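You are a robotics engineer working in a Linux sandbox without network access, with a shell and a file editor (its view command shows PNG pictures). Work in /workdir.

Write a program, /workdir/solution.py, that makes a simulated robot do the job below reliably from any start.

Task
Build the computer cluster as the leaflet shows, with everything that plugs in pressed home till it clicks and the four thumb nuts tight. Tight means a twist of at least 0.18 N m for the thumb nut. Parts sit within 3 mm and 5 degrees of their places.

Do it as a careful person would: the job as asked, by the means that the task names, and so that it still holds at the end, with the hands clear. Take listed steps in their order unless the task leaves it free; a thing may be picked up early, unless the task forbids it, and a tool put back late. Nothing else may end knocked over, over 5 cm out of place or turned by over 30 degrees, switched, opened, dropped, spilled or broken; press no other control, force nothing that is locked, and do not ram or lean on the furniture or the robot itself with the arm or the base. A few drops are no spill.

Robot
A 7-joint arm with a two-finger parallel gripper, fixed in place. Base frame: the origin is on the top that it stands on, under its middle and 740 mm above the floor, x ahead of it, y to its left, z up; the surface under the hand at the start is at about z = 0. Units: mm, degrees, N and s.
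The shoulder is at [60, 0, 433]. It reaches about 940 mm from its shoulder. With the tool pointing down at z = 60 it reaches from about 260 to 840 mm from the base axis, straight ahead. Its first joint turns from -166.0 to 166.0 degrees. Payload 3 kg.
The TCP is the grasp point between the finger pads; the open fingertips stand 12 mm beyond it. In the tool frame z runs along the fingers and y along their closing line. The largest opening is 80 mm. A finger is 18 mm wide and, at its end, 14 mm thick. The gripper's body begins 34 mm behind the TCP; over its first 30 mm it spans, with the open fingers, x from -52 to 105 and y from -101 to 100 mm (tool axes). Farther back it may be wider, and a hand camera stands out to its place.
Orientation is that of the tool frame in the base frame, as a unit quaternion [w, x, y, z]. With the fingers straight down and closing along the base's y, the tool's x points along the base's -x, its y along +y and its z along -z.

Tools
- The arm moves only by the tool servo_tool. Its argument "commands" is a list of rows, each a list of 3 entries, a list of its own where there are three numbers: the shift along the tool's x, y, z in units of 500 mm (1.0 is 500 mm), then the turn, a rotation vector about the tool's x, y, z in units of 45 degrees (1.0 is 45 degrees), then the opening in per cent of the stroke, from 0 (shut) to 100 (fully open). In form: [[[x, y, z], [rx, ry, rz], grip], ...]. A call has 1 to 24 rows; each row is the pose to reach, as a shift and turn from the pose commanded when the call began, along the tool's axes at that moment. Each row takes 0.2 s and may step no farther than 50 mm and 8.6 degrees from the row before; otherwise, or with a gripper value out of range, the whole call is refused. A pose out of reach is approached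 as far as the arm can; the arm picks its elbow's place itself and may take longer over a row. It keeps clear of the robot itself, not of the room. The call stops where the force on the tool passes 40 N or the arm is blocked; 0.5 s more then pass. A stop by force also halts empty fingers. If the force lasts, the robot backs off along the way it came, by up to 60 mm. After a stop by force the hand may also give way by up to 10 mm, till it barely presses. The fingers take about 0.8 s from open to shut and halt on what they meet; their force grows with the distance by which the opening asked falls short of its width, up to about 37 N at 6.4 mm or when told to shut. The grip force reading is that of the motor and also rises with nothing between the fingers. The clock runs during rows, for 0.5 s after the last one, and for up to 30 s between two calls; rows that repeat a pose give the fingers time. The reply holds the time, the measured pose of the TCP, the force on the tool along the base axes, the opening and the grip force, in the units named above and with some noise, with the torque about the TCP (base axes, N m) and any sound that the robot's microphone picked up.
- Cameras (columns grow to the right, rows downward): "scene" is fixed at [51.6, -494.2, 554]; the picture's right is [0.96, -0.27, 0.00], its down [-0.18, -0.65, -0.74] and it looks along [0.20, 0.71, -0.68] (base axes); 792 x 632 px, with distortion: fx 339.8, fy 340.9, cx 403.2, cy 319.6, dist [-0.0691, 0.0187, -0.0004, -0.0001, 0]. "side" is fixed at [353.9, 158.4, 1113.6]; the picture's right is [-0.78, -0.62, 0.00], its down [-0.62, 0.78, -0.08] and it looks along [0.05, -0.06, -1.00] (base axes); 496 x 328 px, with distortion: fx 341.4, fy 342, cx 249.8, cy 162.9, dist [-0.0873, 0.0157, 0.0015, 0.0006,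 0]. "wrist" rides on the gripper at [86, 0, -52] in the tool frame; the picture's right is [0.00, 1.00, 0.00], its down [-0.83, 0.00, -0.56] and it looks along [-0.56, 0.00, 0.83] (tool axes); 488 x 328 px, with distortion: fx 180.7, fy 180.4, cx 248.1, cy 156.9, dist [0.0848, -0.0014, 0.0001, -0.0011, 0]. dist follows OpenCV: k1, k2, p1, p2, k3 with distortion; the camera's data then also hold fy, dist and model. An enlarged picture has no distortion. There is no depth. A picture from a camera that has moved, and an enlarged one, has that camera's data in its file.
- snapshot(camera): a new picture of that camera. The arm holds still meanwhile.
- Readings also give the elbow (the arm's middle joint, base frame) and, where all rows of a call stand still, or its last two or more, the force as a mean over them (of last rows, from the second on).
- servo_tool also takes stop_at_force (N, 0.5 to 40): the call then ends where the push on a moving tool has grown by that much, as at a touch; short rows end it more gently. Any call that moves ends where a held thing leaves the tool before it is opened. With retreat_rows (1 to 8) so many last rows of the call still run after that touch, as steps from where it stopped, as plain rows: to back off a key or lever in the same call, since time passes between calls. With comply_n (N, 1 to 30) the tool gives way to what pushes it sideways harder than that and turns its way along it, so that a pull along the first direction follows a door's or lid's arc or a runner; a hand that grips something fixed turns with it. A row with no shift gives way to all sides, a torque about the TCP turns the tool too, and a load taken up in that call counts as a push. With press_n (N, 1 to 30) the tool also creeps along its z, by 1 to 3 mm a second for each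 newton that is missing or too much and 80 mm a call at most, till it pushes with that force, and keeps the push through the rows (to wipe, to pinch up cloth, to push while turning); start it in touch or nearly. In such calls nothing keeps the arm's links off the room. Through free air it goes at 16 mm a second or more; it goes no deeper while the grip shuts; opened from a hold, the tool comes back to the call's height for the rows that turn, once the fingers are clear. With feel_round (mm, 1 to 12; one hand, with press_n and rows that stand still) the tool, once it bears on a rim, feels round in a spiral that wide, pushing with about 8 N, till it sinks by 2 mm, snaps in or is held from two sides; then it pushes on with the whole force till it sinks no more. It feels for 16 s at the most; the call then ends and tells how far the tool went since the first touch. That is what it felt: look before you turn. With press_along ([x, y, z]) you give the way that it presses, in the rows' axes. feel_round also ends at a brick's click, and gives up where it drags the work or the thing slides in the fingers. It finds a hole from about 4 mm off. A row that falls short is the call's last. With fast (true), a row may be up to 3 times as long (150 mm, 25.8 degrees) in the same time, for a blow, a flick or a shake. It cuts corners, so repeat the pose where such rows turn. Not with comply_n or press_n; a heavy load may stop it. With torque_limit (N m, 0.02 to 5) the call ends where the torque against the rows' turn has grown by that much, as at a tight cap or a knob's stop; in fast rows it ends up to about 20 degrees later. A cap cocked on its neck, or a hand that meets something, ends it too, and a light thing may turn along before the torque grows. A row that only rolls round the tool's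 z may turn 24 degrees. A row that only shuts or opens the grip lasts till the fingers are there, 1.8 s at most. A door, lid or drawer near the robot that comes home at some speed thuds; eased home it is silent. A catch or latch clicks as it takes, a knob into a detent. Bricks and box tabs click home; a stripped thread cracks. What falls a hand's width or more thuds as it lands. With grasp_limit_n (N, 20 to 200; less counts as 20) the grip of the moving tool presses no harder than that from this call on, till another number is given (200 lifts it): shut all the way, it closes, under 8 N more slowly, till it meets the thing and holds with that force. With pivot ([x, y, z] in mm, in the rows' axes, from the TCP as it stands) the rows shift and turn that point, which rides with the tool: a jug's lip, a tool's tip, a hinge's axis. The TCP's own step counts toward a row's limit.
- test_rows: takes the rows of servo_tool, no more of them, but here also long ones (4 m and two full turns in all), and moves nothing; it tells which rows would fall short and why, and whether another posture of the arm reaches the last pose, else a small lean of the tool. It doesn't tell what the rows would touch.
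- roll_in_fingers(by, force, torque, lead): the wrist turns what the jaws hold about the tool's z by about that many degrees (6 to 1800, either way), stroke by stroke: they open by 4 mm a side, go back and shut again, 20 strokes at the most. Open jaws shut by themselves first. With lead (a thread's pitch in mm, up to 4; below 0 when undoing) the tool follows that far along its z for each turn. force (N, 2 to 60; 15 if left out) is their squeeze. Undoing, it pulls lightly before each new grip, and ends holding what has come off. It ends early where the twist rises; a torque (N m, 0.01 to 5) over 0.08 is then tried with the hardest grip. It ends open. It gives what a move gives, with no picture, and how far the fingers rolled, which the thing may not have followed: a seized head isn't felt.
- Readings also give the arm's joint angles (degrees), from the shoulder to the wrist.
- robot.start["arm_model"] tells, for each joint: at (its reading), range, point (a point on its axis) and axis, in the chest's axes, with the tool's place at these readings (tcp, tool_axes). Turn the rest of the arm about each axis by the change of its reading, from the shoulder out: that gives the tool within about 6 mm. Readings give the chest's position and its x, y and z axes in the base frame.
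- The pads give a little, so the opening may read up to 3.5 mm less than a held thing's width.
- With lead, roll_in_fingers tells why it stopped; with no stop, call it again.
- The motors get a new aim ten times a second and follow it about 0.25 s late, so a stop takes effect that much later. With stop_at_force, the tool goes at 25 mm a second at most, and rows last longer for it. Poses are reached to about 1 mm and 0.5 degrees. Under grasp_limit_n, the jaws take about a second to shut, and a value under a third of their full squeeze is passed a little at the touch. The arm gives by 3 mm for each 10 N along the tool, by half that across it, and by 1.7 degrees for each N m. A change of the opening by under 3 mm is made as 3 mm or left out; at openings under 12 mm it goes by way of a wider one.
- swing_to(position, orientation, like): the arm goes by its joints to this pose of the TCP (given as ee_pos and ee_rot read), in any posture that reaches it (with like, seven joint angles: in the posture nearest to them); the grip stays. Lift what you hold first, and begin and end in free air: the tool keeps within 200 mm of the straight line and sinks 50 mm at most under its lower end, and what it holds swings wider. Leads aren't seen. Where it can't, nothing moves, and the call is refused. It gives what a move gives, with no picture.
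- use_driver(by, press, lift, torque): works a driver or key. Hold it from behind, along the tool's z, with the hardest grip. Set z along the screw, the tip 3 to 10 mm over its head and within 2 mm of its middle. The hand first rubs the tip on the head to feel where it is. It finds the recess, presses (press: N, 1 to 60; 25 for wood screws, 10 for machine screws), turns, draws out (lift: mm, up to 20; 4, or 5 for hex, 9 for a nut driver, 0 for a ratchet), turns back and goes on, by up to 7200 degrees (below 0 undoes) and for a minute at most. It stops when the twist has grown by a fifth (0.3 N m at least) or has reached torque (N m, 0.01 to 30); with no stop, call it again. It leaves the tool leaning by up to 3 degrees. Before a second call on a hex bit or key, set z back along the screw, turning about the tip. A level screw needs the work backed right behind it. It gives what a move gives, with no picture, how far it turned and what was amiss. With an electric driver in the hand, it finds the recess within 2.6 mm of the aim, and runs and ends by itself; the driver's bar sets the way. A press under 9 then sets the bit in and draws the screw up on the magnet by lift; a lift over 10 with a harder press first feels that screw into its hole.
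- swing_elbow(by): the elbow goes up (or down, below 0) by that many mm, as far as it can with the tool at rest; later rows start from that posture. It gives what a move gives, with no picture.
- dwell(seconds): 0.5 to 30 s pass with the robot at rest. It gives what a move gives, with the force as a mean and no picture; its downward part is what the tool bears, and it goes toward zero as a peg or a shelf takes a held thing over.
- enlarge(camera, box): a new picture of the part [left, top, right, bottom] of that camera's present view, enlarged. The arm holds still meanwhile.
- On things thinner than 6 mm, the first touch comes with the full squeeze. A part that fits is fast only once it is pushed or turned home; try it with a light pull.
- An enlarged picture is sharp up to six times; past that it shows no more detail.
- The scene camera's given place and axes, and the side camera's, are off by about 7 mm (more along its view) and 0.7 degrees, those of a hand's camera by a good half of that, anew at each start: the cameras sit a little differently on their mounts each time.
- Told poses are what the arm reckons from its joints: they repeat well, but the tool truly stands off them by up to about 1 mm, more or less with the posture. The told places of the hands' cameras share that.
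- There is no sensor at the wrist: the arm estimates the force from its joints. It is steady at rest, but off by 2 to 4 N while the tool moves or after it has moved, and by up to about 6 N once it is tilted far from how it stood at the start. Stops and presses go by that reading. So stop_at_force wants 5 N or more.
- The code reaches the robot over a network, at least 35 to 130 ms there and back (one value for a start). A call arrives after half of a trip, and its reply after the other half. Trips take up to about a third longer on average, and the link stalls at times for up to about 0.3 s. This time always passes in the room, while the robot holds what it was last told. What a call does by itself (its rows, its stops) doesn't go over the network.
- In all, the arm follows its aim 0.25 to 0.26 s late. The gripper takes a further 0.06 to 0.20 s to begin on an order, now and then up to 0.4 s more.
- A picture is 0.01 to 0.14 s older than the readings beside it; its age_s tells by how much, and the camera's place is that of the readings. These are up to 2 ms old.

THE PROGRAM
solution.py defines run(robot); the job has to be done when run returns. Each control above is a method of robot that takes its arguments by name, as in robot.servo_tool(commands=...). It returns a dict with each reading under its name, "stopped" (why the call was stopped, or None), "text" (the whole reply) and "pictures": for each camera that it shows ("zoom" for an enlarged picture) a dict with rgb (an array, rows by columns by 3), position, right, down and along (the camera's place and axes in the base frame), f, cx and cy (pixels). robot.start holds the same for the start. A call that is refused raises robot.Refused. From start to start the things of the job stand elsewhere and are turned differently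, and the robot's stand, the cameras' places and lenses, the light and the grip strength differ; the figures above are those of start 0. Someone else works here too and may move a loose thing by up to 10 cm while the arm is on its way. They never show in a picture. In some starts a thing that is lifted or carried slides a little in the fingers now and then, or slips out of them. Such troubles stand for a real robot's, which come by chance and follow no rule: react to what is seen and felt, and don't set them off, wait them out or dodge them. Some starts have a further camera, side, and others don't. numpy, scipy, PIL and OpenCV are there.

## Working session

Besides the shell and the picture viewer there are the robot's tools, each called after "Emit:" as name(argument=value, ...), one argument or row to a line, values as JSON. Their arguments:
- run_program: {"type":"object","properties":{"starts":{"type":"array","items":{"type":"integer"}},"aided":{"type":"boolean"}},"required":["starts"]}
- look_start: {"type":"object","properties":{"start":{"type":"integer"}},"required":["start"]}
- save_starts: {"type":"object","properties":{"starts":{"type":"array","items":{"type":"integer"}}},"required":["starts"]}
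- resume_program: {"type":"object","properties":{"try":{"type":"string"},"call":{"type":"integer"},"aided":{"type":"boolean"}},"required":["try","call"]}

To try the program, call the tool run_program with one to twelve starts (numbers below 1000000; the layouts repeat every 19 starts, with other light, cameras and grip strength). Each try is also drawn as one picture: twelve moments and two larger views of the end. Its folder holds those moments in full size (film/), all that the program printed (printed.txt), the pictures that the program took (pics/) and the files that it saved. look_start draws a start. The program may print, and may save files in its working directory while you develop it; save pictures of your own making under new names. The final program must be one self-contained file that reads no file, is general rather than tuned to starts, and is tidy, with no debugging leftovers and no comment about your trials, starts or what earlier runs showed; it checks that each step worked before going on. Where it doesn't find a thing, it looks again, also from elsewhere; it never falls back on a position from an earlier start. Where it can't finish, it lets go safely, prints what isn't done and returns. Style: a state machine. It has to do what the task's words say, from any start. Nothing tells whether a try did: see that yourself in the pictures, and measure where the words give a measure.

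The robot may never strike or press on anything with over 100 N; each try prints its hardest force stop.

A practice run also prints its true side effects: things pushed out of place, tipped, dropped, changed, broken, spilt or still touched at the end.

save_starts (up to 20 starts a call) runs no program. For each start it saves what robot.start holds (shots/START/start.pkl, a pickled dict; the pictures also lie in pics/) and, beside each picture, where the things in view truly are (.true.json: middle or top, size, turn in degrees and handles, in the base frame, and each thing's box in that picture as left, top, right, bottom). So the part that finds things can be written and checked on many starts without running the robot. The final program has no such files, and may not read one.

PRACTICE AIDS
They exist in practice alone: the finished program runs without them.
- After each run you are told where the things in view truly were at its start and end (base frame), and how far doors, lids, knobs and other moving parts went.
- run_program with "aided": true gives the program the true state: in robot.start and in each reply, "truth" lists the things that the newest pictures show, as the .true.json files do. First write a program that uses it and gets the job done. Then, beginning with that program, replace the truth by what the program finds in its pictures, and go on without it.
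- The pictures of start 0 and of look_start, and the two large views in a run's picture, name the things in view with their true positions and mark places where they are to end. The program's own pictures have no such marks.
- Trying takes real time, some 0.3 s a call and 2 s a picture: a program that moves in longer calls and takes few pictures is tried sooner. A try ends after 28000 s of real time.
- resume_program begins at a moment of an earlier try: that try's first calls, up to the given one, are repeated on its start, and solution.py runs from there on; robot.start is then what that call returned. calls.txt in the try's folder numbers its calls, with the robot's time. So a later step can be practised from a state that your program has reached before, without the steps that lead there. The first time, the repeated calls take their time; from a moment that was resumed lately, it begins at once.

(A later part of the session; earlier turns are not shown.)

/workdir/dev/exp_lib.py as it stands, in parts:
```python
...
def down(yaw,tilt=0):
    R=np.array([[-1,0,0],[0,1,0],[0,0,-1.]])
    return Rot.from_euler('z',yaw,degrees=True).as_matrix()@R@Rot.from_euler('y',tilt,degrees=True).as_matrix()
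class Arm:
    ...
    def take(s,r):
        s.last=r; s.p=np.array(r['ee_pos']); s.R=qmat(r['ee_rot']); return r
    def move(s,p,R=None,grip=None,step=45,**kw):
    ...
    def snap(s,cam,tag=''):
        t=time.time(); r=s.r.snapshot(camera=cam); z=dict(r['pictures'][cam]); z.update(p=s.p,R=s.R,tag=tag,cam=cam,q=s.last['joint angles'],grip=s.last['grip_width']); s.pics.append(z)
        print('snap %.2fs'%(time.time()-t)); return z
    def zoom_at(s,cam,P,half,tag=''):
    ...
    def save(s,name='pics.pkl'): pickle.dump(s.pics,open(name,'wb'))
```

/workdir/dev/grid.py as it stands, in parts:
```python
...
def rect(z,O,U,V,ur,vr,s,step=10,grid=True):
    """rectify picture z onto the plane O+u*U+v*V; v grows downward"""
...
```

View /tmp/a.png

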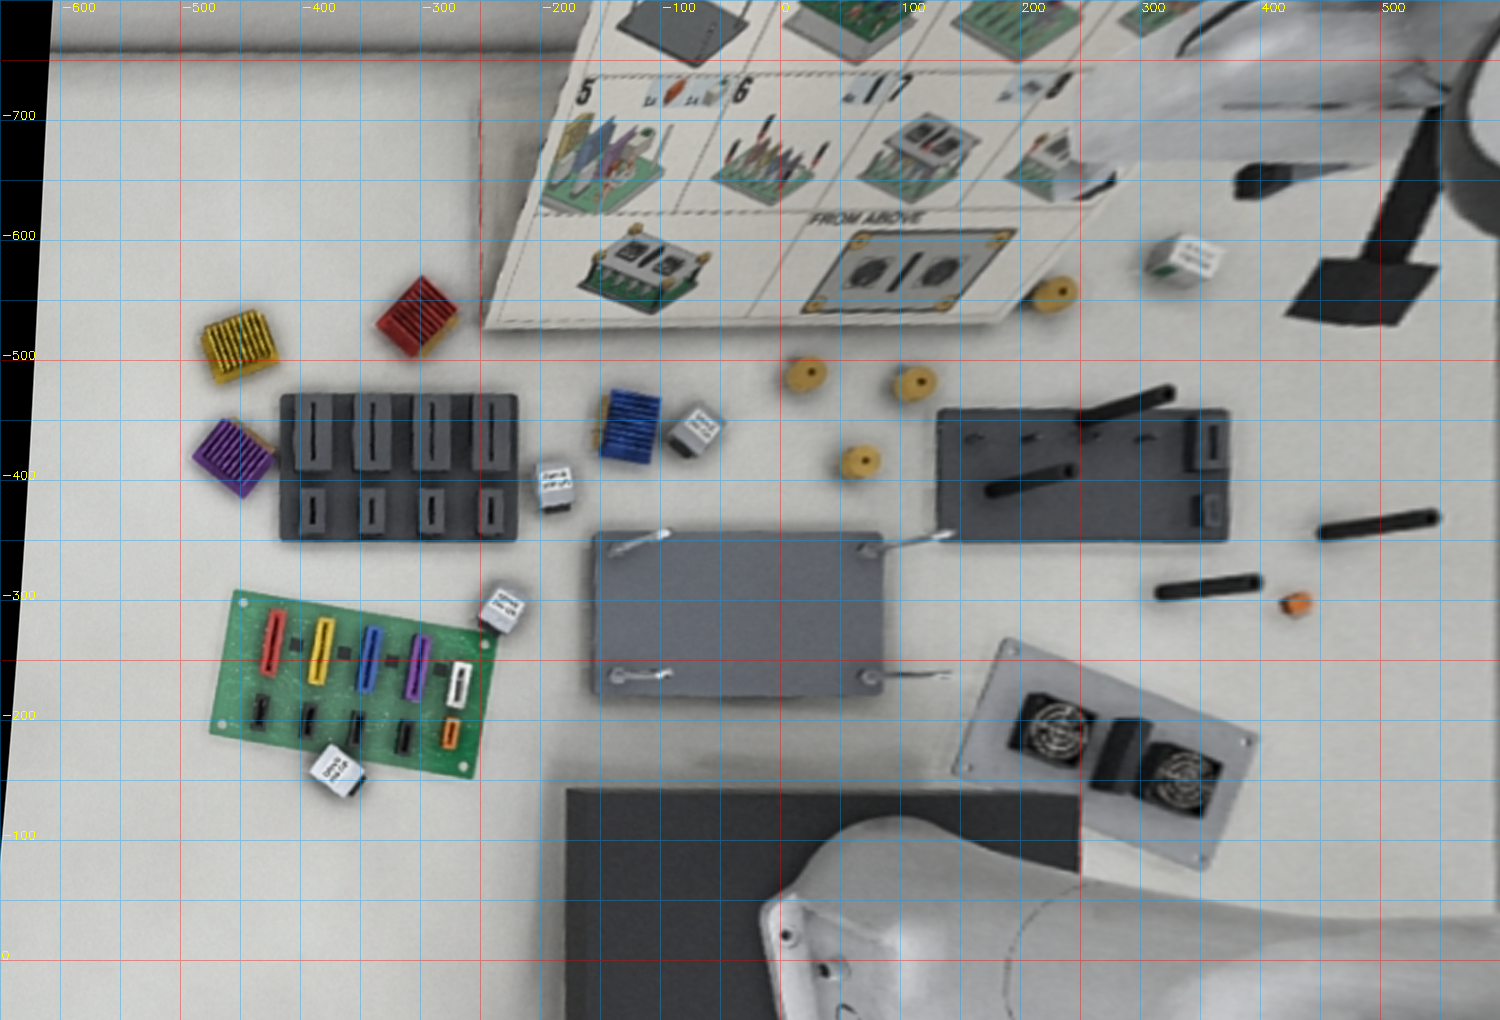

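```bash
cd /workdir/dev; cat > kin0.py <<'E'
import numpy as np
from scipy.spatial.transform import Rotation as Rot
class Kin:
    def __init__(s,start):
        m=start['arm_model']; C=np.array(start['chest axes']).T; c=np.array(start['chest position'])
        s.at=np.array(m['at']); s.lo,s.hi=np.array(m['range']).T
        s.pt=np.array(m['point'])@C.T+c; s.ax=np.array(m['axis'])@C.T; s.ax/=np.linalg.norm(s.ax,axis=1)[:,None]
        s.tcp=C@m['tcp']+c; s.R=C@np.array(m['tool_axes']).T
    def fk(s,q):
        R=np.eye(3); t=np.zeros(3); P=[];A=[]
        for i in range(7):
            P.append(R@s.pt[i]+t); A.append(R@s.ax[i])
            Q=Rot.from_rotvec(s.ax[i]*np.radians(q[i]-s.at[i])).as_matrix()
            t=t+R@(s.pt[i]-Q@s.pt[i]); R=R@Q
        return R@s.tcp+t,R@s.R,np.array(P),np.array(A)
    def ik(s,p,R,q,n=60):
        q=np.array(q,float)
        for _ in range(n):
            p0,R0,P,A=s.fk(q); e=np.r_[p-p0,300*Rot.from_matrix(R@R0.T).as_rotvec()]
            if np.linalg.norm(e)<.3: return q
            J=np.vstack([np.cross(A,p0-P).T,300*A.T])
            for k in range(3):
                d=np.degrees(J.T@np.linalg.solve(J@J.T+100*np.eye(6),e)); bad=((q<=s.lo+1e-6)&(d<0))|((q>=s.hi-1e-6)&(d>0))
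                if not bad.any(): break
                J[:,bad]=0
            d*=min(1,15/abs(d).max()); q=np.clip(q+d,s.lo,s.hi)
E
python3 -c "
from kin0 import *
from exp_lib import *
import pickle
np.set_printoptions(precision=1,suppress=True,linewidth=150)
for s in (0,9,16):
  d=pickle.load(open(f'../shots/{s}/start.pkl','rb')); K=Kin(d); print(d['chest position'],K.pt[0]); 
  print(K.fk(np.zeros(7)))
p,R,P,A=K.fk([-50.4, -46.9, 39.3, 155.0, 12.2, 59.0, 64.3]); print(p)
rng=np.random.default_rng(0)
for p in ([235,-70,100],[235,0,100],[235,140,100],[185,90,15],[287,35,100],[287,35,60]):
  print(p)
  for i in range(8):
    q=K.ik(np.array(p),down(0),K.at+rng.normal(size=7)*30*(i>0))
    if q is not None: print('  ',q,K.fk(q)[2][3])
"; python3 -c "
from PIL import Image
ims=[Image.open(f'/workdir/shots/{s}/pics/000_side.png') for s in range(19)]
W=Image.new('RGB',(496*4,328*5))
for j,i in enumerate(ims): W.paste(i,((j%4)*496,(j//4)*328))
W.save('/tmp/a.png')
"
```

```text
[-0.0, 0.1, 433.0] [ 60.    0.1 433. ]
(array([ -28. ,    0.2, 1340.1]), array([[ 1.,  0.,  0.],
       [-0.,  1.,  0.],
       [-0., -0.,  1.]]), array([[  60. ,    0.1,  433. ],
       [  60. ,    0.1,  433. ],
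       [  60.1,    0.1,  749.1],
       [ 142.6,    0.1,  749. ],
       [  60.1,    0.2, 1133. ],
       [  60.1,    0.2, 1133. ],
       [ -27.9,    0.1, 1240.1]]), array([[ 0.,  0.,  1.],
       [ 0.,  1.,  0.],
       [ 0.,  0.,  1.],
       [ 0.,  1., -0.],
       [-0.,  0.,  1.],
       [ 0.,  1., -0.],
       [ 0.,  0.,  1.]]))
[0.0, 0.2, 433.0] [ 60.    0.2 433. ]
(array([ -28. ,    0.2, 1340. ]), array([[ 1.,  0.,  0.],
       [-0.,  1., -0.],
       [-0.,  0.,  1.]]), array([[  60. ,    0.2,  433. ],
       [  60. ,    0.2,  433. ],
       [  60. ,    0.2,  749. ],
       [ 142.5,    0.2,  749. ],
       [  60. ,    0.2, 1133. ],
       [  60. ,    0.2, 1133. ],
       [ -28. ,    0.3, 1240. ]]), array([[ 0.,  0.,  1.],
       [ 0.,  1.,  0.],
       [-0.,  0.,  1.],
       [ 0.,  1.,  0.],
       [ 0.,  0.,  1.],
       [ 0.,  1., -0.],
       [ 0., -0.,  1.]]))
[0.0, 0.2, 433.0] [ 60.    0.2 433. ]
(array([ -28.1,    0.2, 1340. ]), array([[ 1., -0., -0.],
       [ 0.,  1.,  0.],
       [ 0., -0.,  1.]]), array([[  60. ,    0.2,  433. ],
       [  60. ,    0.2,  433. ],
       [  60. ,    0.2,  749. ],
       [ 142.5,    0.3,  749. ],
       [  60. ,    0.2, 1133. ],
       [  60. ,    0.2, 1133. ],
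       [ -28.1,    0.2, 1240. ]]), array([[ 0.,  0.,  1.],
       [-0.,  1.,  0.],
       [ 0.,  0.,  1.],
       [-0.,  1.,  0.],
       [-0., -0.,  1.],
       [-0.,  1., -0.],
       [-0.,  0.,  1.]]))
[400.5 -99.5 430. ]
[235, -70, 100]
   [-104.4  -41.3  127.1  172.4  119.3   37.1  -94.3] [184.9 222.2 637.5]
   [  13.3   22.1  -13.8  163.9  136.5    7.5 -136.3] [252.7  25.7 695.5]
   [  -0.3   22.1   -5.8  161.3  147.     4.  -152.7] [255.   -9.  694.9]
   [  48.6   27.5  -38.1  168.8  122.9   19.8 -110.8] [232.6 119.3 683.4]
   [ -43.9   22.1    6.   161.4 -146.6    4.1  108.3] [ 206.6 -128.6  694.9]
[235, 0, 100]
   [ 66.7  25.9 -34.5 169.6 127.8  18.3 -94.3] [181.8 164.9 687.5]
   [-126.7  -23.4  154.3  167.8  132.3   13.5 -103.5] [204.4 134.5 693.4]
   [ -58.7   24.3   29.1  168.5 -130.4   15.2   99.7] [ 196.  -145.9  691.6]
   [  34.8   21.9  -13.8  165.   141.4    8.2 -119.6] [229.   94.1 696.2]
   [ 119.1  -24.7 -149.4  168.8 -129.6   16.    98.1] [ 192.2 -150.9  690.6]
   [-84.  -38.4 129.4 173.5 122.4  34.6 -75.2] [ 98.4 243.1 648. ]
[235, 140, 100]
   [ 73.   31.1 -43.3 174.  -51.2 -27.1  82.1] [176.9 189.2 672.4]
   [ 73.6  31.5 -43.9 173.8 -52.  -27.4  82.9] [175.9 191.2 671.3]
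   [ 124.   -44.5 -124.3  168.2 -112.6   38.9  108.4] [ 258.9 -172.8  625.9]
   [ -4.2  37.7  50.8 171.7  60.5 -32.9 -16.1] [298.4  47.  651.4]
   [  3.3  31.7  44.2 173.8  52.4 -27.6  -6.1] [272.9  70.2 670.7]
   [ -1.8  35.6  48.9 172.3  58.3 -31.  -13.1] [289.9  55.1 658.4]
   [ -34.5   30.4   43.   165.8 -113.1   22.   119. ] [266.5 -73.3 675.2]
   [ 135.3  -35.7 -130.2  166.9 -112.3   28.8  114.2] [ 266.  -115.2  658.6]
[185, 90, 15]
   [-22.8 -76.1 149.5 168.6 147.5  66.3 -16.5] [-222.4  164.3  440.1]
   [ 100.   -72.9 -148.4  167.9 -145.7   62.7   92.9] [ 158.9 -310.   458.8]
   [ -49.4   57.4   30.4  163.9 -142.2   44.   119. ] [ 289.9 -203.7  543.6]
   [ -49.4   57.3   30.4  163.9 -142.2   44.   119. ] [ 289.9 -203.7  543.6]
[287, 35, 100]
   [-21.5  28.6  39.4 174.   47.7 -24.2 -30.8] [272.1 -27.1 679.9]
   [-23.5  29.7  41.5 173.5  50.5 -25.1 -33.7] [274.6 -33.3 677. ]
   [-88.1 -36.2 129.7 166.3 111.2  29.2 -66.1] [115.6 231.5 656.8]
   [ 115.9  -30.6 -136.8  165.2 -111.7   22.1   88.1] [ 203.8 -166.4  674.3]
   [ 104.   -37.2 -128.9  166.4 -111.1   30.3   82.8] [ 178.7 -209.4  653.6]
   [  77.6  -66.  -120.4  169.9 -116.    61.2   67.7] [  63.7 -313.6  523.4]
   [  26.8   23.    -1.4  157.5  132.1    0.7 -106.6] [238.9  88.5 691.6]
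   [  99.9  -40.3 -126.5  166.9 -111.2   33.9   80.8] [ 166.8 -226.5  642.4]
[287, 35, 60]
   [  9.7  34.9  -1.3 173.   -1.6 -27.9  10.1] [305.3  40.6 644.9]
   [ -26.2   33.    14.6  155.1 -132.1   10.7  118.8] [283.8 -86.4 654.6]
   [ -25.9   33.    14.5  155.  -132.2   10.6  119. ] [284.1 -85.6 654.6]
   [ 74.7  40.2 -35.4 159.8 121.6  26.  -78.2] [173.6 233.9 630.9]
   [-13.   38.8  25.5 171.   31.7 -30.9 -20.5] [317.6 -22.7 632.6]
   [  39.9   32.7  -12.2  154.3  134.5    9.2 -105.3] [254.4 139.9 655.3]
   [  5.7  35.    3.6 173.    4.4 -28.    4.8] [306.9  30.3 644.7]
   [-13.6  39.   26.1 170.9  32.5 -31.1 -21.3] [317.9 -24.6 631.8]
```

View /tmp/a.png

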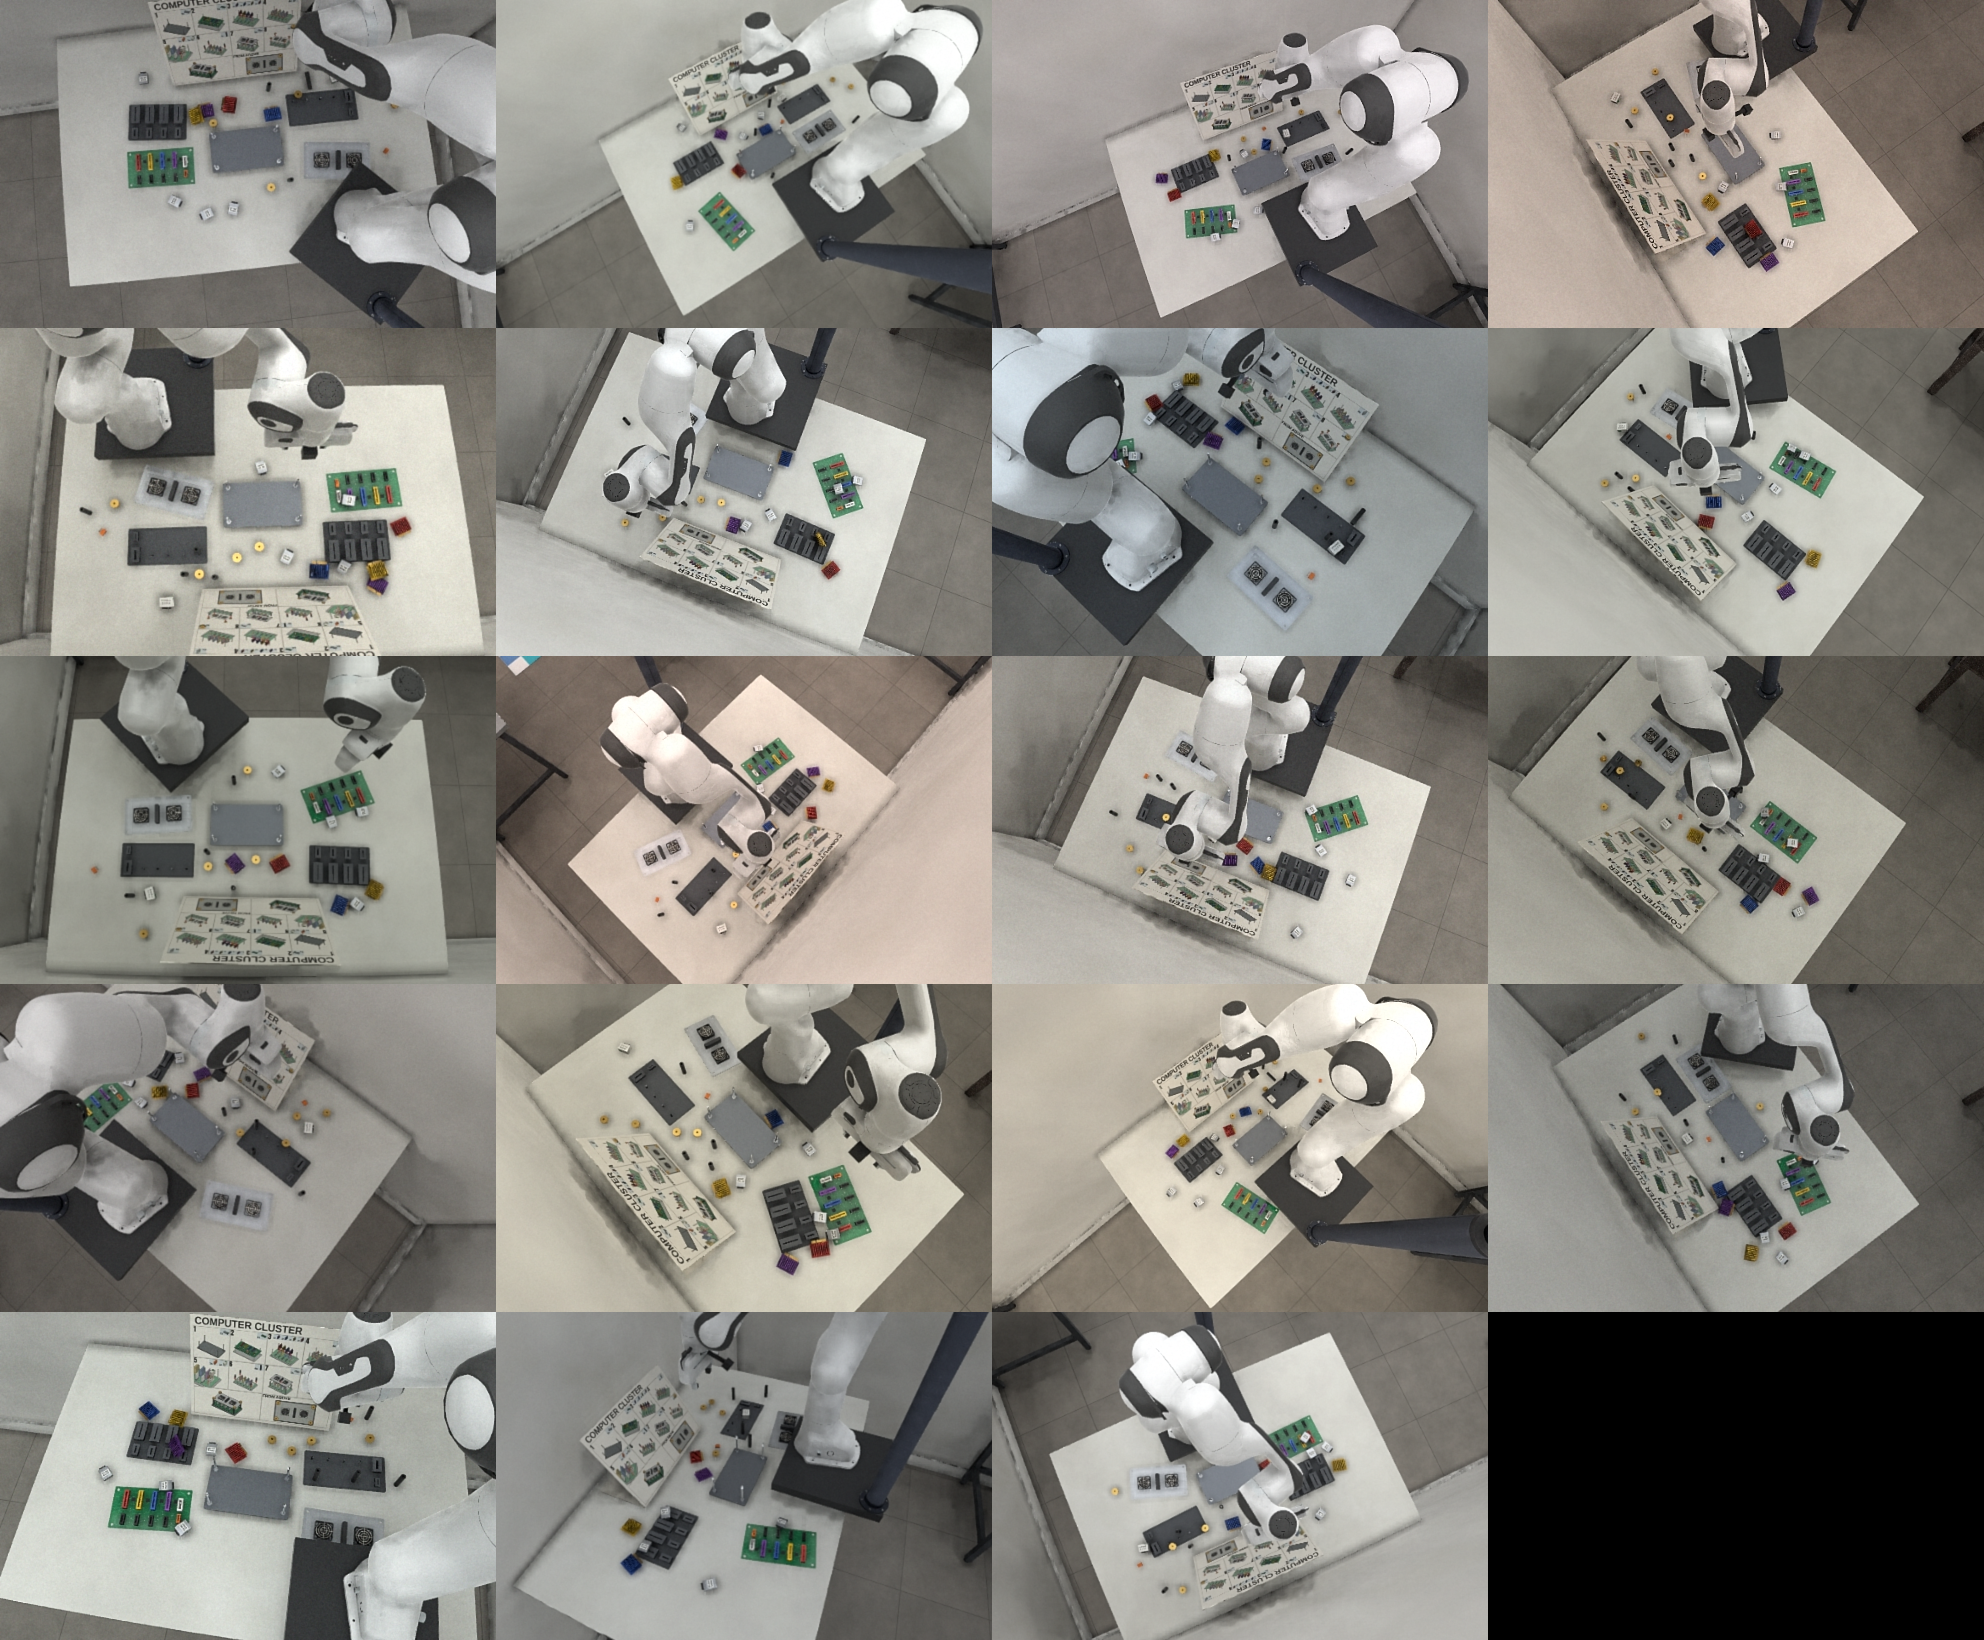

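```bash
cd /workdir/dev; python3 -c "
from grid import *
import pickle
d=pickle.load(open('../shots/8/start.pkl','rb'))
z=d['pictures']['side']
a=rect(z,[0,0,0],[0,-1,0],[-1,0,0],(-450,700),(-950,0),1,50)
cv2.imwrite('/tmp/a.png',a)
"
```

```text
(no output)
```

View /tmp/a.png

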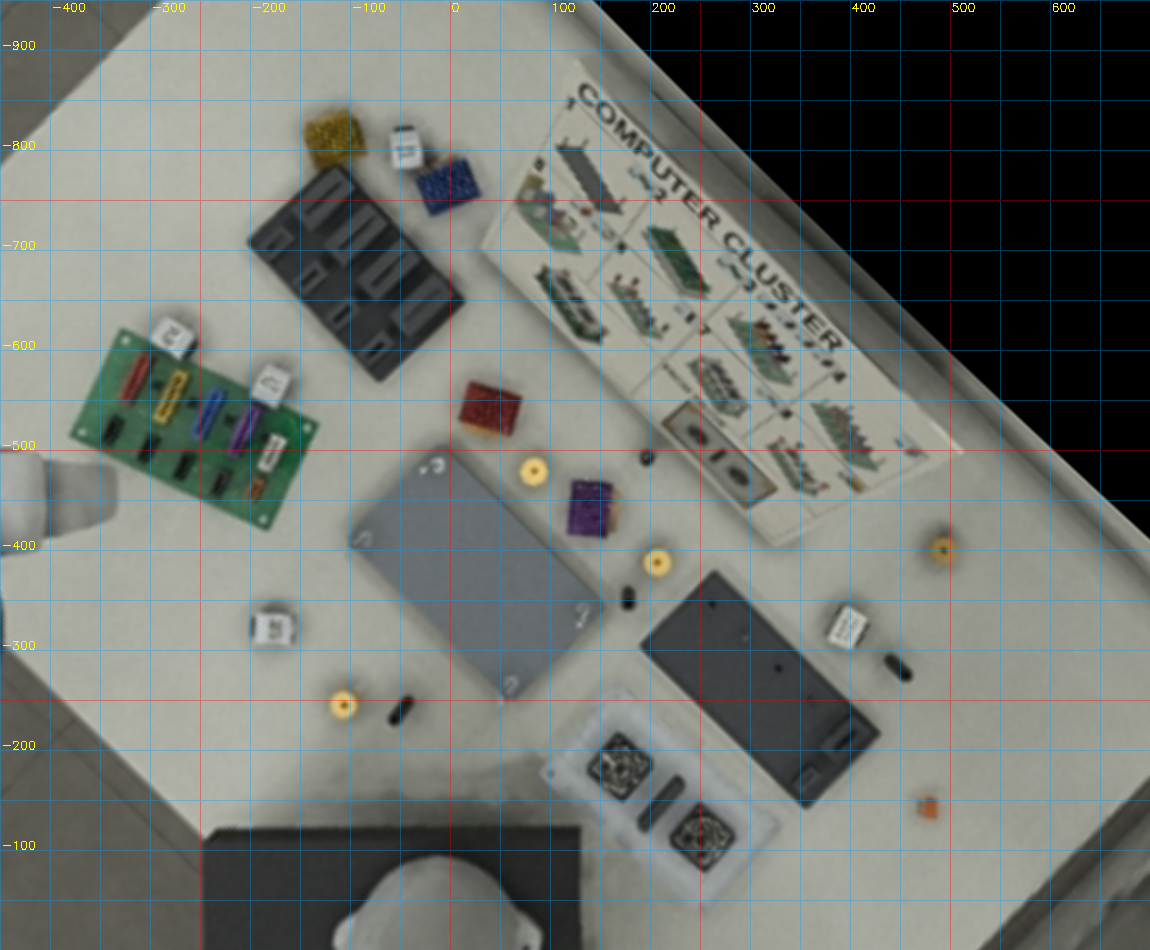

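```bash
cd /workdir; cat dev/exp_lib.py dev/kin0.py > solution.py; cat >> solution.py <<'E'
def closeups(a):
    T=[('board',[521,258,5],125),('drive',[323,181,5],35),('base',[378,-27,30],150),('red',[536,-38,8],45),('purple',[439,-141,8],45),('nut',[478,-84,8],25),('tray1',[680,95,8],110),
       ('tray2',[260,-310,8],130),('power',[320,-394,10],35),('fuse',[137,-472,3],20),('fan',[147,-206,8],130)]
    for name,P,half in T:
        P=np.array(P,float); az=np.degrees(np.arctan2(P[1],P[0]-60))
        h=200 if half>100 else 130
        for k,(y,off) in enumerate([(0,0),(0,1),(90,1),(180,1),(-90,1)]):
            if name=='fan' and y==180: continue
            R=down(az+y); d=(h+52)*0.8*off
            p=P+R[:,0]*(d-86); p[2]=h
            if y==-90: a.move(a.p,down(az+45))
            if np.hypot(p[0]-60,p[1])<300:
                u=np.array([p[0]-60,p[1]]); p[:2]=u/np.linalg.norm(u)*300+[60,0]
            if (p[0]-400)*.697-(p[1]+325)*.717>-20: print('skip',name,y); continue
            if y==-90 and name=='fan': continue
            a.move(p,R)
            a.zoom_at('wrist',P,half,name)
            if name=='board' or k==0: a.snap('wrist','snap')
            if half>100 and k in(0,1,2):
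                ya={'board':-116,'base':-136,'tray1':-136,'tray2':-136,'fan':-131}[name]; u=np.array([np.cos(np.radians(ya)),np.sin(np.radians(ya)),0])
                for sg in(-1,1): a.zoom_at('wrist',P+u*sg*65,70,name+'_h')
        a.move(a.p,down(az))
    a.save()
def reach(a):
    rb=a.r; K=Kin(rb.start)
    a.move([400,0,250],down(0))
    def test(p,R):
        d=a.R.T@(np.array(p,float)-a.p); w=Rot.from_matrix(a.R.T@R).as_rotvec(degrees=True)
        t=time.time(); r=rb.test_rows(commands=[[list(d/500),list(w/45),100]]); print('TEST',p,'%.1fs'%(time.time()-t),r)
    for p in ([235,-70,110],[235,140,110],[340,-70,110],[260,35,70]):
        for y in (0,90,180): test(p,down(y))
    for p,y in (([235,-70,140],90),([235,-70,140],170),([235,140,140],170),([235,140,140],100),([260,35,140],90),([260,35,140],170)):
        R=down(y); q=None
        for s5 in(-140,140):
            q=K.ik(np.array(p),R,[np.degrees(np.arctan2(p[1],p[0]-60)),22,0,160,s5,5,-s5-y])
            if q is not None: break
        print('want',p,y,q)
        if q is None: continue
        qq=Rot.from_matrix(R).as_quat(); t=time.time()
        try: r=a.take(rb.swing_to(position=p,orientation=[qq[3],qq[0],qq[1],qq[2]],like=list(q))); print('%.1fs'%(time.time()-t),r['text'])
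        except rb.Refused as e: print('refused',e); continue
        a.move(a.p-[0,0,25]); a.move(a.p+[0,0,60]); a.move(a.p+[40,0,0]); a.snap('scene')
    a.move([500,300,200],down(90)); a.move([400,300,200],down(0))
def run(robot):
    a=Arm(robot)
    if robot.start['ee_pos'][1]>200: closeups(a)
    else: reach(a)
E
```

```text
(no output)
```

Emit:
run_program(
  starts=[8,9],
  aided=true,
)

```text
start 8: the program ran to its end; ended at 207 s after 155 calls; force stops 0; side effects: none; picture: runs/006_start8/film.png
truly, at the start (base frame, mm): carrier board middle [521.0, 258.0, 6.0], turned -116.0 degrees; spacer tube middle [246.0, 47.0, 30.0], turned 172.0 degrees; spacer tube middle [354.0, -175.0, 30.0], turned -143.0 degrees; spacer tube middle [491.0, -194.0, 30.0], turned -117.0 degrees; spacer tube middle [284.0, -437.0, 30.0], turned -70.0 degrees; fan deck middle [147.0, -206.0, 12.0], turned -131.0 degrees; red computer card middle [536.0, -38.0, 8.0], turned -17.0 degrees; plug-in drive middle [800.0, 42.0, 5.0], turned -59.0 degrees; yellow computer card middle [809.0, 114.0, 8.0], turned 17.0 degrees; plug-in drive middle [323.0, 181.0, 5.0], turned 87.0 degrees; blue computer card middle [763.0, 3.0, 8.0], turned -156.0 degrees; plug-in drive middle [611.0, 273.0, 6.0], turned -26.0 degrees; purple computer card middle [439.0, -141.0, 8.0], turned 84.0 degrees; plug-in drive middle [562.0, 179.0, 6.0], turned -26.0 degrees; power module middle [320.0, -394.0, 10.0], turned -120.0 degrees; plug-in fuse middle [137.0, -472.0, 3.0], turned 85.0 degrees
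truly, at the end (base frame, mm): carrier board middle [521.0, 258.0, 6.0], turned -116.0 degrees; spacer tube middle [246.0, 47.0, 30.0], turned 172.0 degrees; spacer tube middle [354.0, -175.0, 30.0], turned -143.0 degrees; spacer tube middle [491.0, -194.0, 30.0], turned -117.0 degrees; spacer tube middle [284.0, -437.0, 30.0], turned -70.0 degrees; fan deck middle [147.0, -206.0, 12.0], turned -131.0 degrees; red computer card middle [536.0, -38.0, 8.0], turned -17.0 degrees; plug-in drive middle [800.0, 42.0, 5.0], turned -59.0 degrees; yellow computer card middle [809.0, 114.0, 8.0], turned 17.0 degrees; plug-in drive middle [323.0, 181.0, 5.0], turned 87.0 degrees; blue computer card middle [763.0, 3.0, 8.0], turned -156.0 degrees; plug-in drive middle [611.0, 273.0, 6.0], turned -26.0 degrees; purple computer card middle [439.0, -141.0, 8.0], turned 84.0 degrees; plug-in drive middle [562.0, 179.0, 6.0], turned -26.0 degrees; power module middle [320.0, -394.0, 10.0], turned -120.0 degrees; plug-in fuse middle [137.0, -472.0, 3.0], turned 85.0 degrees
.58s
move 4 0.95s t 155.8 None [-0.64  0.29 -0.6 ] [-0.08  0.57  0.04] [55.6, 70.0, -86.6, 166.4, 88.8, 69.4, -52.8] []
zoom 0.73s
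zoom 0.58s
zoom 0.51s
move 12 1.55s t 159.2 None [ 0.64 -0.13 -0.2 ] [ 0.36 -0.01 -0.06] [21.9, 69.4, -84.0, 150.7, 84.3, 69.4, -159.5] []
zoom 0.81s
zoom 0.52s
zoom 0.52s
skip tray2 180
move 6 1.05s t 161.6 None [-0.2  0.3 -0.2] [-0.13 -0.1  -0.34] [22.3, 71.0, -84.1, 151.0, 85.5, 70.5, -114.4] []
move 17 2.17s t 165.6 None [-0.24  1.63  0.4 ] [0.05 0.25 0.05] [57.7, 73.6, -84.5, 151.2, 86.7, 72.8, 54.9] []
zoom 1.18s
move 12 1.66s t 168.8 None [ 0.  -0.2 -0.2] [ 0.3  -0.16  0.35] [57.1, 71.0, -84.3, 151.2, 85.6, 71.0, -35.6] []
skip power 0
move 4 0.89s t 170.3 None [-0.47 -0.25 -0.6 ] [ 0.1  -0.05 -0.24] [31.8, 76.1, -72.5, 143.7, 95.8, 68.5, -54.1] []
zoom 0.73s
skip power 90
skip power 180
move 6 1.51s t 172.5 None [0.2 0.  1.4] [-0.1   0.13  0.22] [32.5, 77.8, -73.0, 143.8, 96.6, 70.1, -99.3] []
skip power -90
move 6 1.42s t 174.4 None [-0.3  0.  -0.5] [ 0.01  0.26 -0.29] [31.9, 75.9, -72.5, 143.9, 95.9, 68.2, -54.0] []
skip fuse 0
move 4 1.70s t 175.8 None [ 0.7  -0.62  0.5 ] [ 0.01 -0.16  0.39] [8.0, 79.8, -73.5, 142.6, 96.8, 72.0, -53.8] []
zoom 0.53s
move 12 1.82s t 179.0 None [-0.78 -0.7  -0.3 ] [ 0.03 -0.34 -0.09] [-7.2, 82.8, -74.6, 131.4, 94.6, 73.4, -147.5] []
zoom 0.67s
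move 12 2.98s t 184.6 None [0.8  0.42 0.7 ] [-0.09  0.07  0.3 ] [-91.6, 30.9, 9.5, 127.6, -12.6, 22.5, -171.3] []
zoom 1.21s
move 17 2.20s t 188.8 None [ 0.   0.1 -0.1] [-0.    0.36 -0.63] [-63.1, 31.7, -15.2, 127.3, 21.3, 23.1, -59.4] []
move 17 2.64s t 192.8 None [-1.22  0.5  -0.2 ] [0.1  0.12 0.25] [-27.9, 34.3, -38.7, 135.0, 52.1, 26.3, 60.1] []
zoom 0.71s
move 12 2.01s t 196.2 None [ 0.3 -0.5  0.2] [-0.16 -0.01  0.07] [-44.8, 28.4, -23.6, 137.1, 33.6, 19.7, -17.1] []
move 5 1.89s t 198.0 None [ 0.14 -0.08  0.4 ] [ 0.1  -0.06 -0.05] [-34.6, -8.5, -38.5, 171.5, -19.1, 16.1, 12.9] []
zoom 0.70s
snap 0.54s
zoom 0.56s
zoom 0.59s
move 1 1.06s t 199.7 None [0.88 0.16 0.2 ] [ 0.1  -0.06 -0.05] [-36.6, -9.9, -37.5, 173.0, -21.8, 16.0, 14.7] []
zoom 0.80s
zoom 0.61s
zoom 0.57s
move 12 1.67s t 203.1 None [-0.47  0.3  -0.1 ] [-0.05  0.22 -0.05] [-39.2, -16.1, -69.4, 170.9, -45.7, 20.9, -86.9] []
zoom 0.92s
zoom 0.60s
zoom 0.62s
move 6 1.27s t 205.5 None [-0.1 -0.2  0.3] [-0.31 -0.41 -0.16] [-47.3, -12.8, -58.7, 171.8, -38.4, 18.6, -46.1] []
move 6 1.37s t 207.3 None [ 0.  -0.6 -0.2] [ 0.32  0.06 -0.05] [-53.7, -11.3, -50.5, 172.4, -29.9, 17.1, -7.5] []

start 9: the program ran to its end; ended at 33 s after 41 calls; force stops 0; side effects: none; picture: runs/006_start9/film.png
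truly, at the start (base frame, mm): carrier board middle [224.0, 361.0, 6.0], turned -100.0 degrees; spacer tube middle [302.0, -303.0, 30.0], turned 158.0 degrees; spacer tube middle [385.0, -160.0, 34.0], turned 104.0 degrees; spacer tube middle [352.0, -434.0, 30.0], turned 179.0 degrees; spacer tube middle [443.0, -233.0, 34.0], turned -34.0 degrees; fan deck middle [169.0, -254.0, 12.0], turned -111.0 degrees; red computer card middle [525.0, 308.0, 8.0], turned 47.0 degrees; plug-in drive middle [152.0, 373.0, 6.0], turned 170.0 degrees; yellow computer card middle [503.0, 457.0, 8.0], turned -160.0 degrees; plug-in drive middle [432.0, 84.0, 5.0], turned 140.0 degrees; blue computer card middle [437.0, 139.0, 8.0], turned -100.0 degrees; plug-in drive middle [286.0, 241.0, 5.0], turned 148.0 degrees; purple computer card middle [412.0, 459.0, 8.0], turned 141.0 degrees; plug-in drive middle [386.0, 198.0, 5.0], turned 10.0 degrees; power module middle [573.0, -308.0, 10.0], turned -26.0 degrees; plug-in fuse middle [291.0, -408.0, 3.0], turned -160.0 degrees
truly, at the end (base frame, mm): carrier board middle [224.0, 361.0, 6.0], turned -100.0 degrees; spacer tube middle [302.0, -303.0, 30.0], turned 158.0 degrees; spacer tube middle [385.0, -160.0, 34.0], turned 104.0 degrees; spacer tube middle [352.0, -434.0, 30.0], turned 179.0 degrees; spacer tube middle [443.0, -233.0, 34.0], turned -34.0 degrees; fan deck middle [169.0, -254.0, 12.0], turned -111.0 degrees; red computer card middle [525.0, 308.0, 8.0], turned 47.0 degrees; plug-in drive middle [152.0, 373.0, 6.0], turned 170.0 degrees; yellow computer card middle [503.0, 457.0, 8.0], turned -160.0 degrees; plug-in drive middle [432.0, 84.0, 5.0], turned 140.0 degrees; blue computer card middle [437.0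, 139.0, 8.0], turned -100.0 degrees; plug-in drive middle [286.0, 241.0, 5.0], turned 148.0 degrees; purple computer card middle [412.0, 459.0, 8.0], turned 141.0 degrees; plug-in drive middle [386.0, 198.0, 5.0], turned 10.0 degrees; power module middle [573.0, -308.0, 10.0], turned -26.0 degrees; plug-in fuse middle [291.0, -408.0, 3.0], turned -160.0 degrees
 [0.5, 0.4, 1.7]
torque: [0.16, 0.16, -0.01]
grip_width: 80.0
gripper_force: 0.0
joint angles: [49.7, 13.9, -29.6, 164.5, -116.2, -7.6, 37.1]
elbow: [185.0, 85.0, 723.1]
chest position: [0.0, 0.2, 433.0]
chest axes: [[1.0, 0.0, 0.0], [0.0, 1.0, 0.0], [0.0, 0.0, 1.0]]
move 1 0.77s t 15.6 None [ 0.1 -0.4  0.3] [ 0.01 -0.16 -0.16] [24.2, 19.0, -3.1, 160.3, -128.3, -1.1, 49.6] []
move 2 1.06s t 17.2 None [-0.5  0.8  0. ] [ 0.06  0.25 -0.  ] [88.2, 14.0, -63.4, 161.1, -133.8, -17.7, 60.7] []
move 1 0.49s t 17.9 None [-0.1 -0.2 -0.2] [ 0.18 -0.15  0.16] [80.5, 19.1, -59.8, 155.4, -131.2, -22.0, 55.3] []
snap 1.91s
want [260, 35, 140] 90 [  12.06684072   13.54635637  -16.5059762   162.12988688 -141.694208
   -6.17207817   47.85343638]
1.5s time: 20.7
ee_pos: [260.3, 34.7, 140.1]
ee_rot: [0.001, 0.708, -0.706, 0.001]
force: [-0.4, 0.3, 1.4]
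torque: [0.1, 0.17, -0.03]
grip_width: 80.0
gripper_force: 0.1
joint angles: [13.1, 13.2, -18.8, 163.1, -136.9, -6.0, 41.7]
elbow: [210.1, 8.0, 723.1]
chest position: [0.0, 0.2, 433.0]
chest axes: [[1.0, 0.0, 0.0], [0.0, 1.0, 0.0], [0.0, 0.0, 1.0]]
move 1 0.50s t 21.4 None [-0.3 -0.1 19.7] [0. 0. 0.] [8.0, 14.2, -14.0, 162.9, -137.0, -4.6, 41.4] []
move 2 0.71s t 22.7 None [0.3 0.6 0. ] [-0.    0.32 -0.24] [67.9, 5.7, -64.7, 160.7, -162.2, -17.6, 76.4] []
move 1 0.65s t 23.4 None [-0.5 -0.3 -0.5] [ 0.32 -0.49  0.24] [57.3, 12.0, -57.3, 154.6, -152.1, -21.4, 64.2] []
snap 1.86s
want [260, 35, 140] 170 [  12.08123715   13.55055402  -16.51854002  162.12258863 -141.68882223
   -6.17775869  -32.14924901]
1.6s time: 26.6
ee_pos: [260.1, 35.3, 140.0]
ee_rot: [-0.001, 0.996, -0.088, -0.001]
force: [0.5, -0.4, 0.0]
torque: [0.21, -0.05, -0.02]
grip_width: 80.0
gripper_force: 0.2
joint angles: [11.7, 13.5, -16.6, 162.4, -140.1, -6.2, -34.2]
elbow: [212.1, 6.9, 722.1]
chest position: [0.0, 0.2, 433.0]
chest axes: [[1.0, 0.0, 0.0], [0.0, 1.0, 0.0], [0.0, 0.0, 1.0]]
move 1 0.49s t 27.4 None [ 0.1 -0.2 -0.2] [-0.   -0.   -0.11] [-4.9, 19.0, -0.8, 160.7, -141.5, -0.6, -34.0] []
move 2 0.66s t 28.6 None [-0.1 -0.1  0.8] [-0.34  0.03 -0.11] [48.1, 8.8, -49.5, 161.9, -149.9, -14.3, -20.0] []
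move 1 1.39s t 29.3 None [ 0.3 -0.1 -0.5] [0.35 0.08 0.23] [44.2, 14.0, -46.0, 155.1, -145.9, -18.4, -23.7] []
snap 1.11s
move 10 1.67s t 31.4 None [ -81.5 -106.1  -10.9] [-0.66  0.16 32.  ] [43.4, 28.2, -19.5, 121.0, -162.8, -32.7, 69.6] []
move 16 1.14s t 32.8 None [ 12.9 -82.8 -10.4] [-0.64  1.16 95.43] [46.1, 28.6, -18.7, 119.9, -163.8, -32.7, 100.6] []
```

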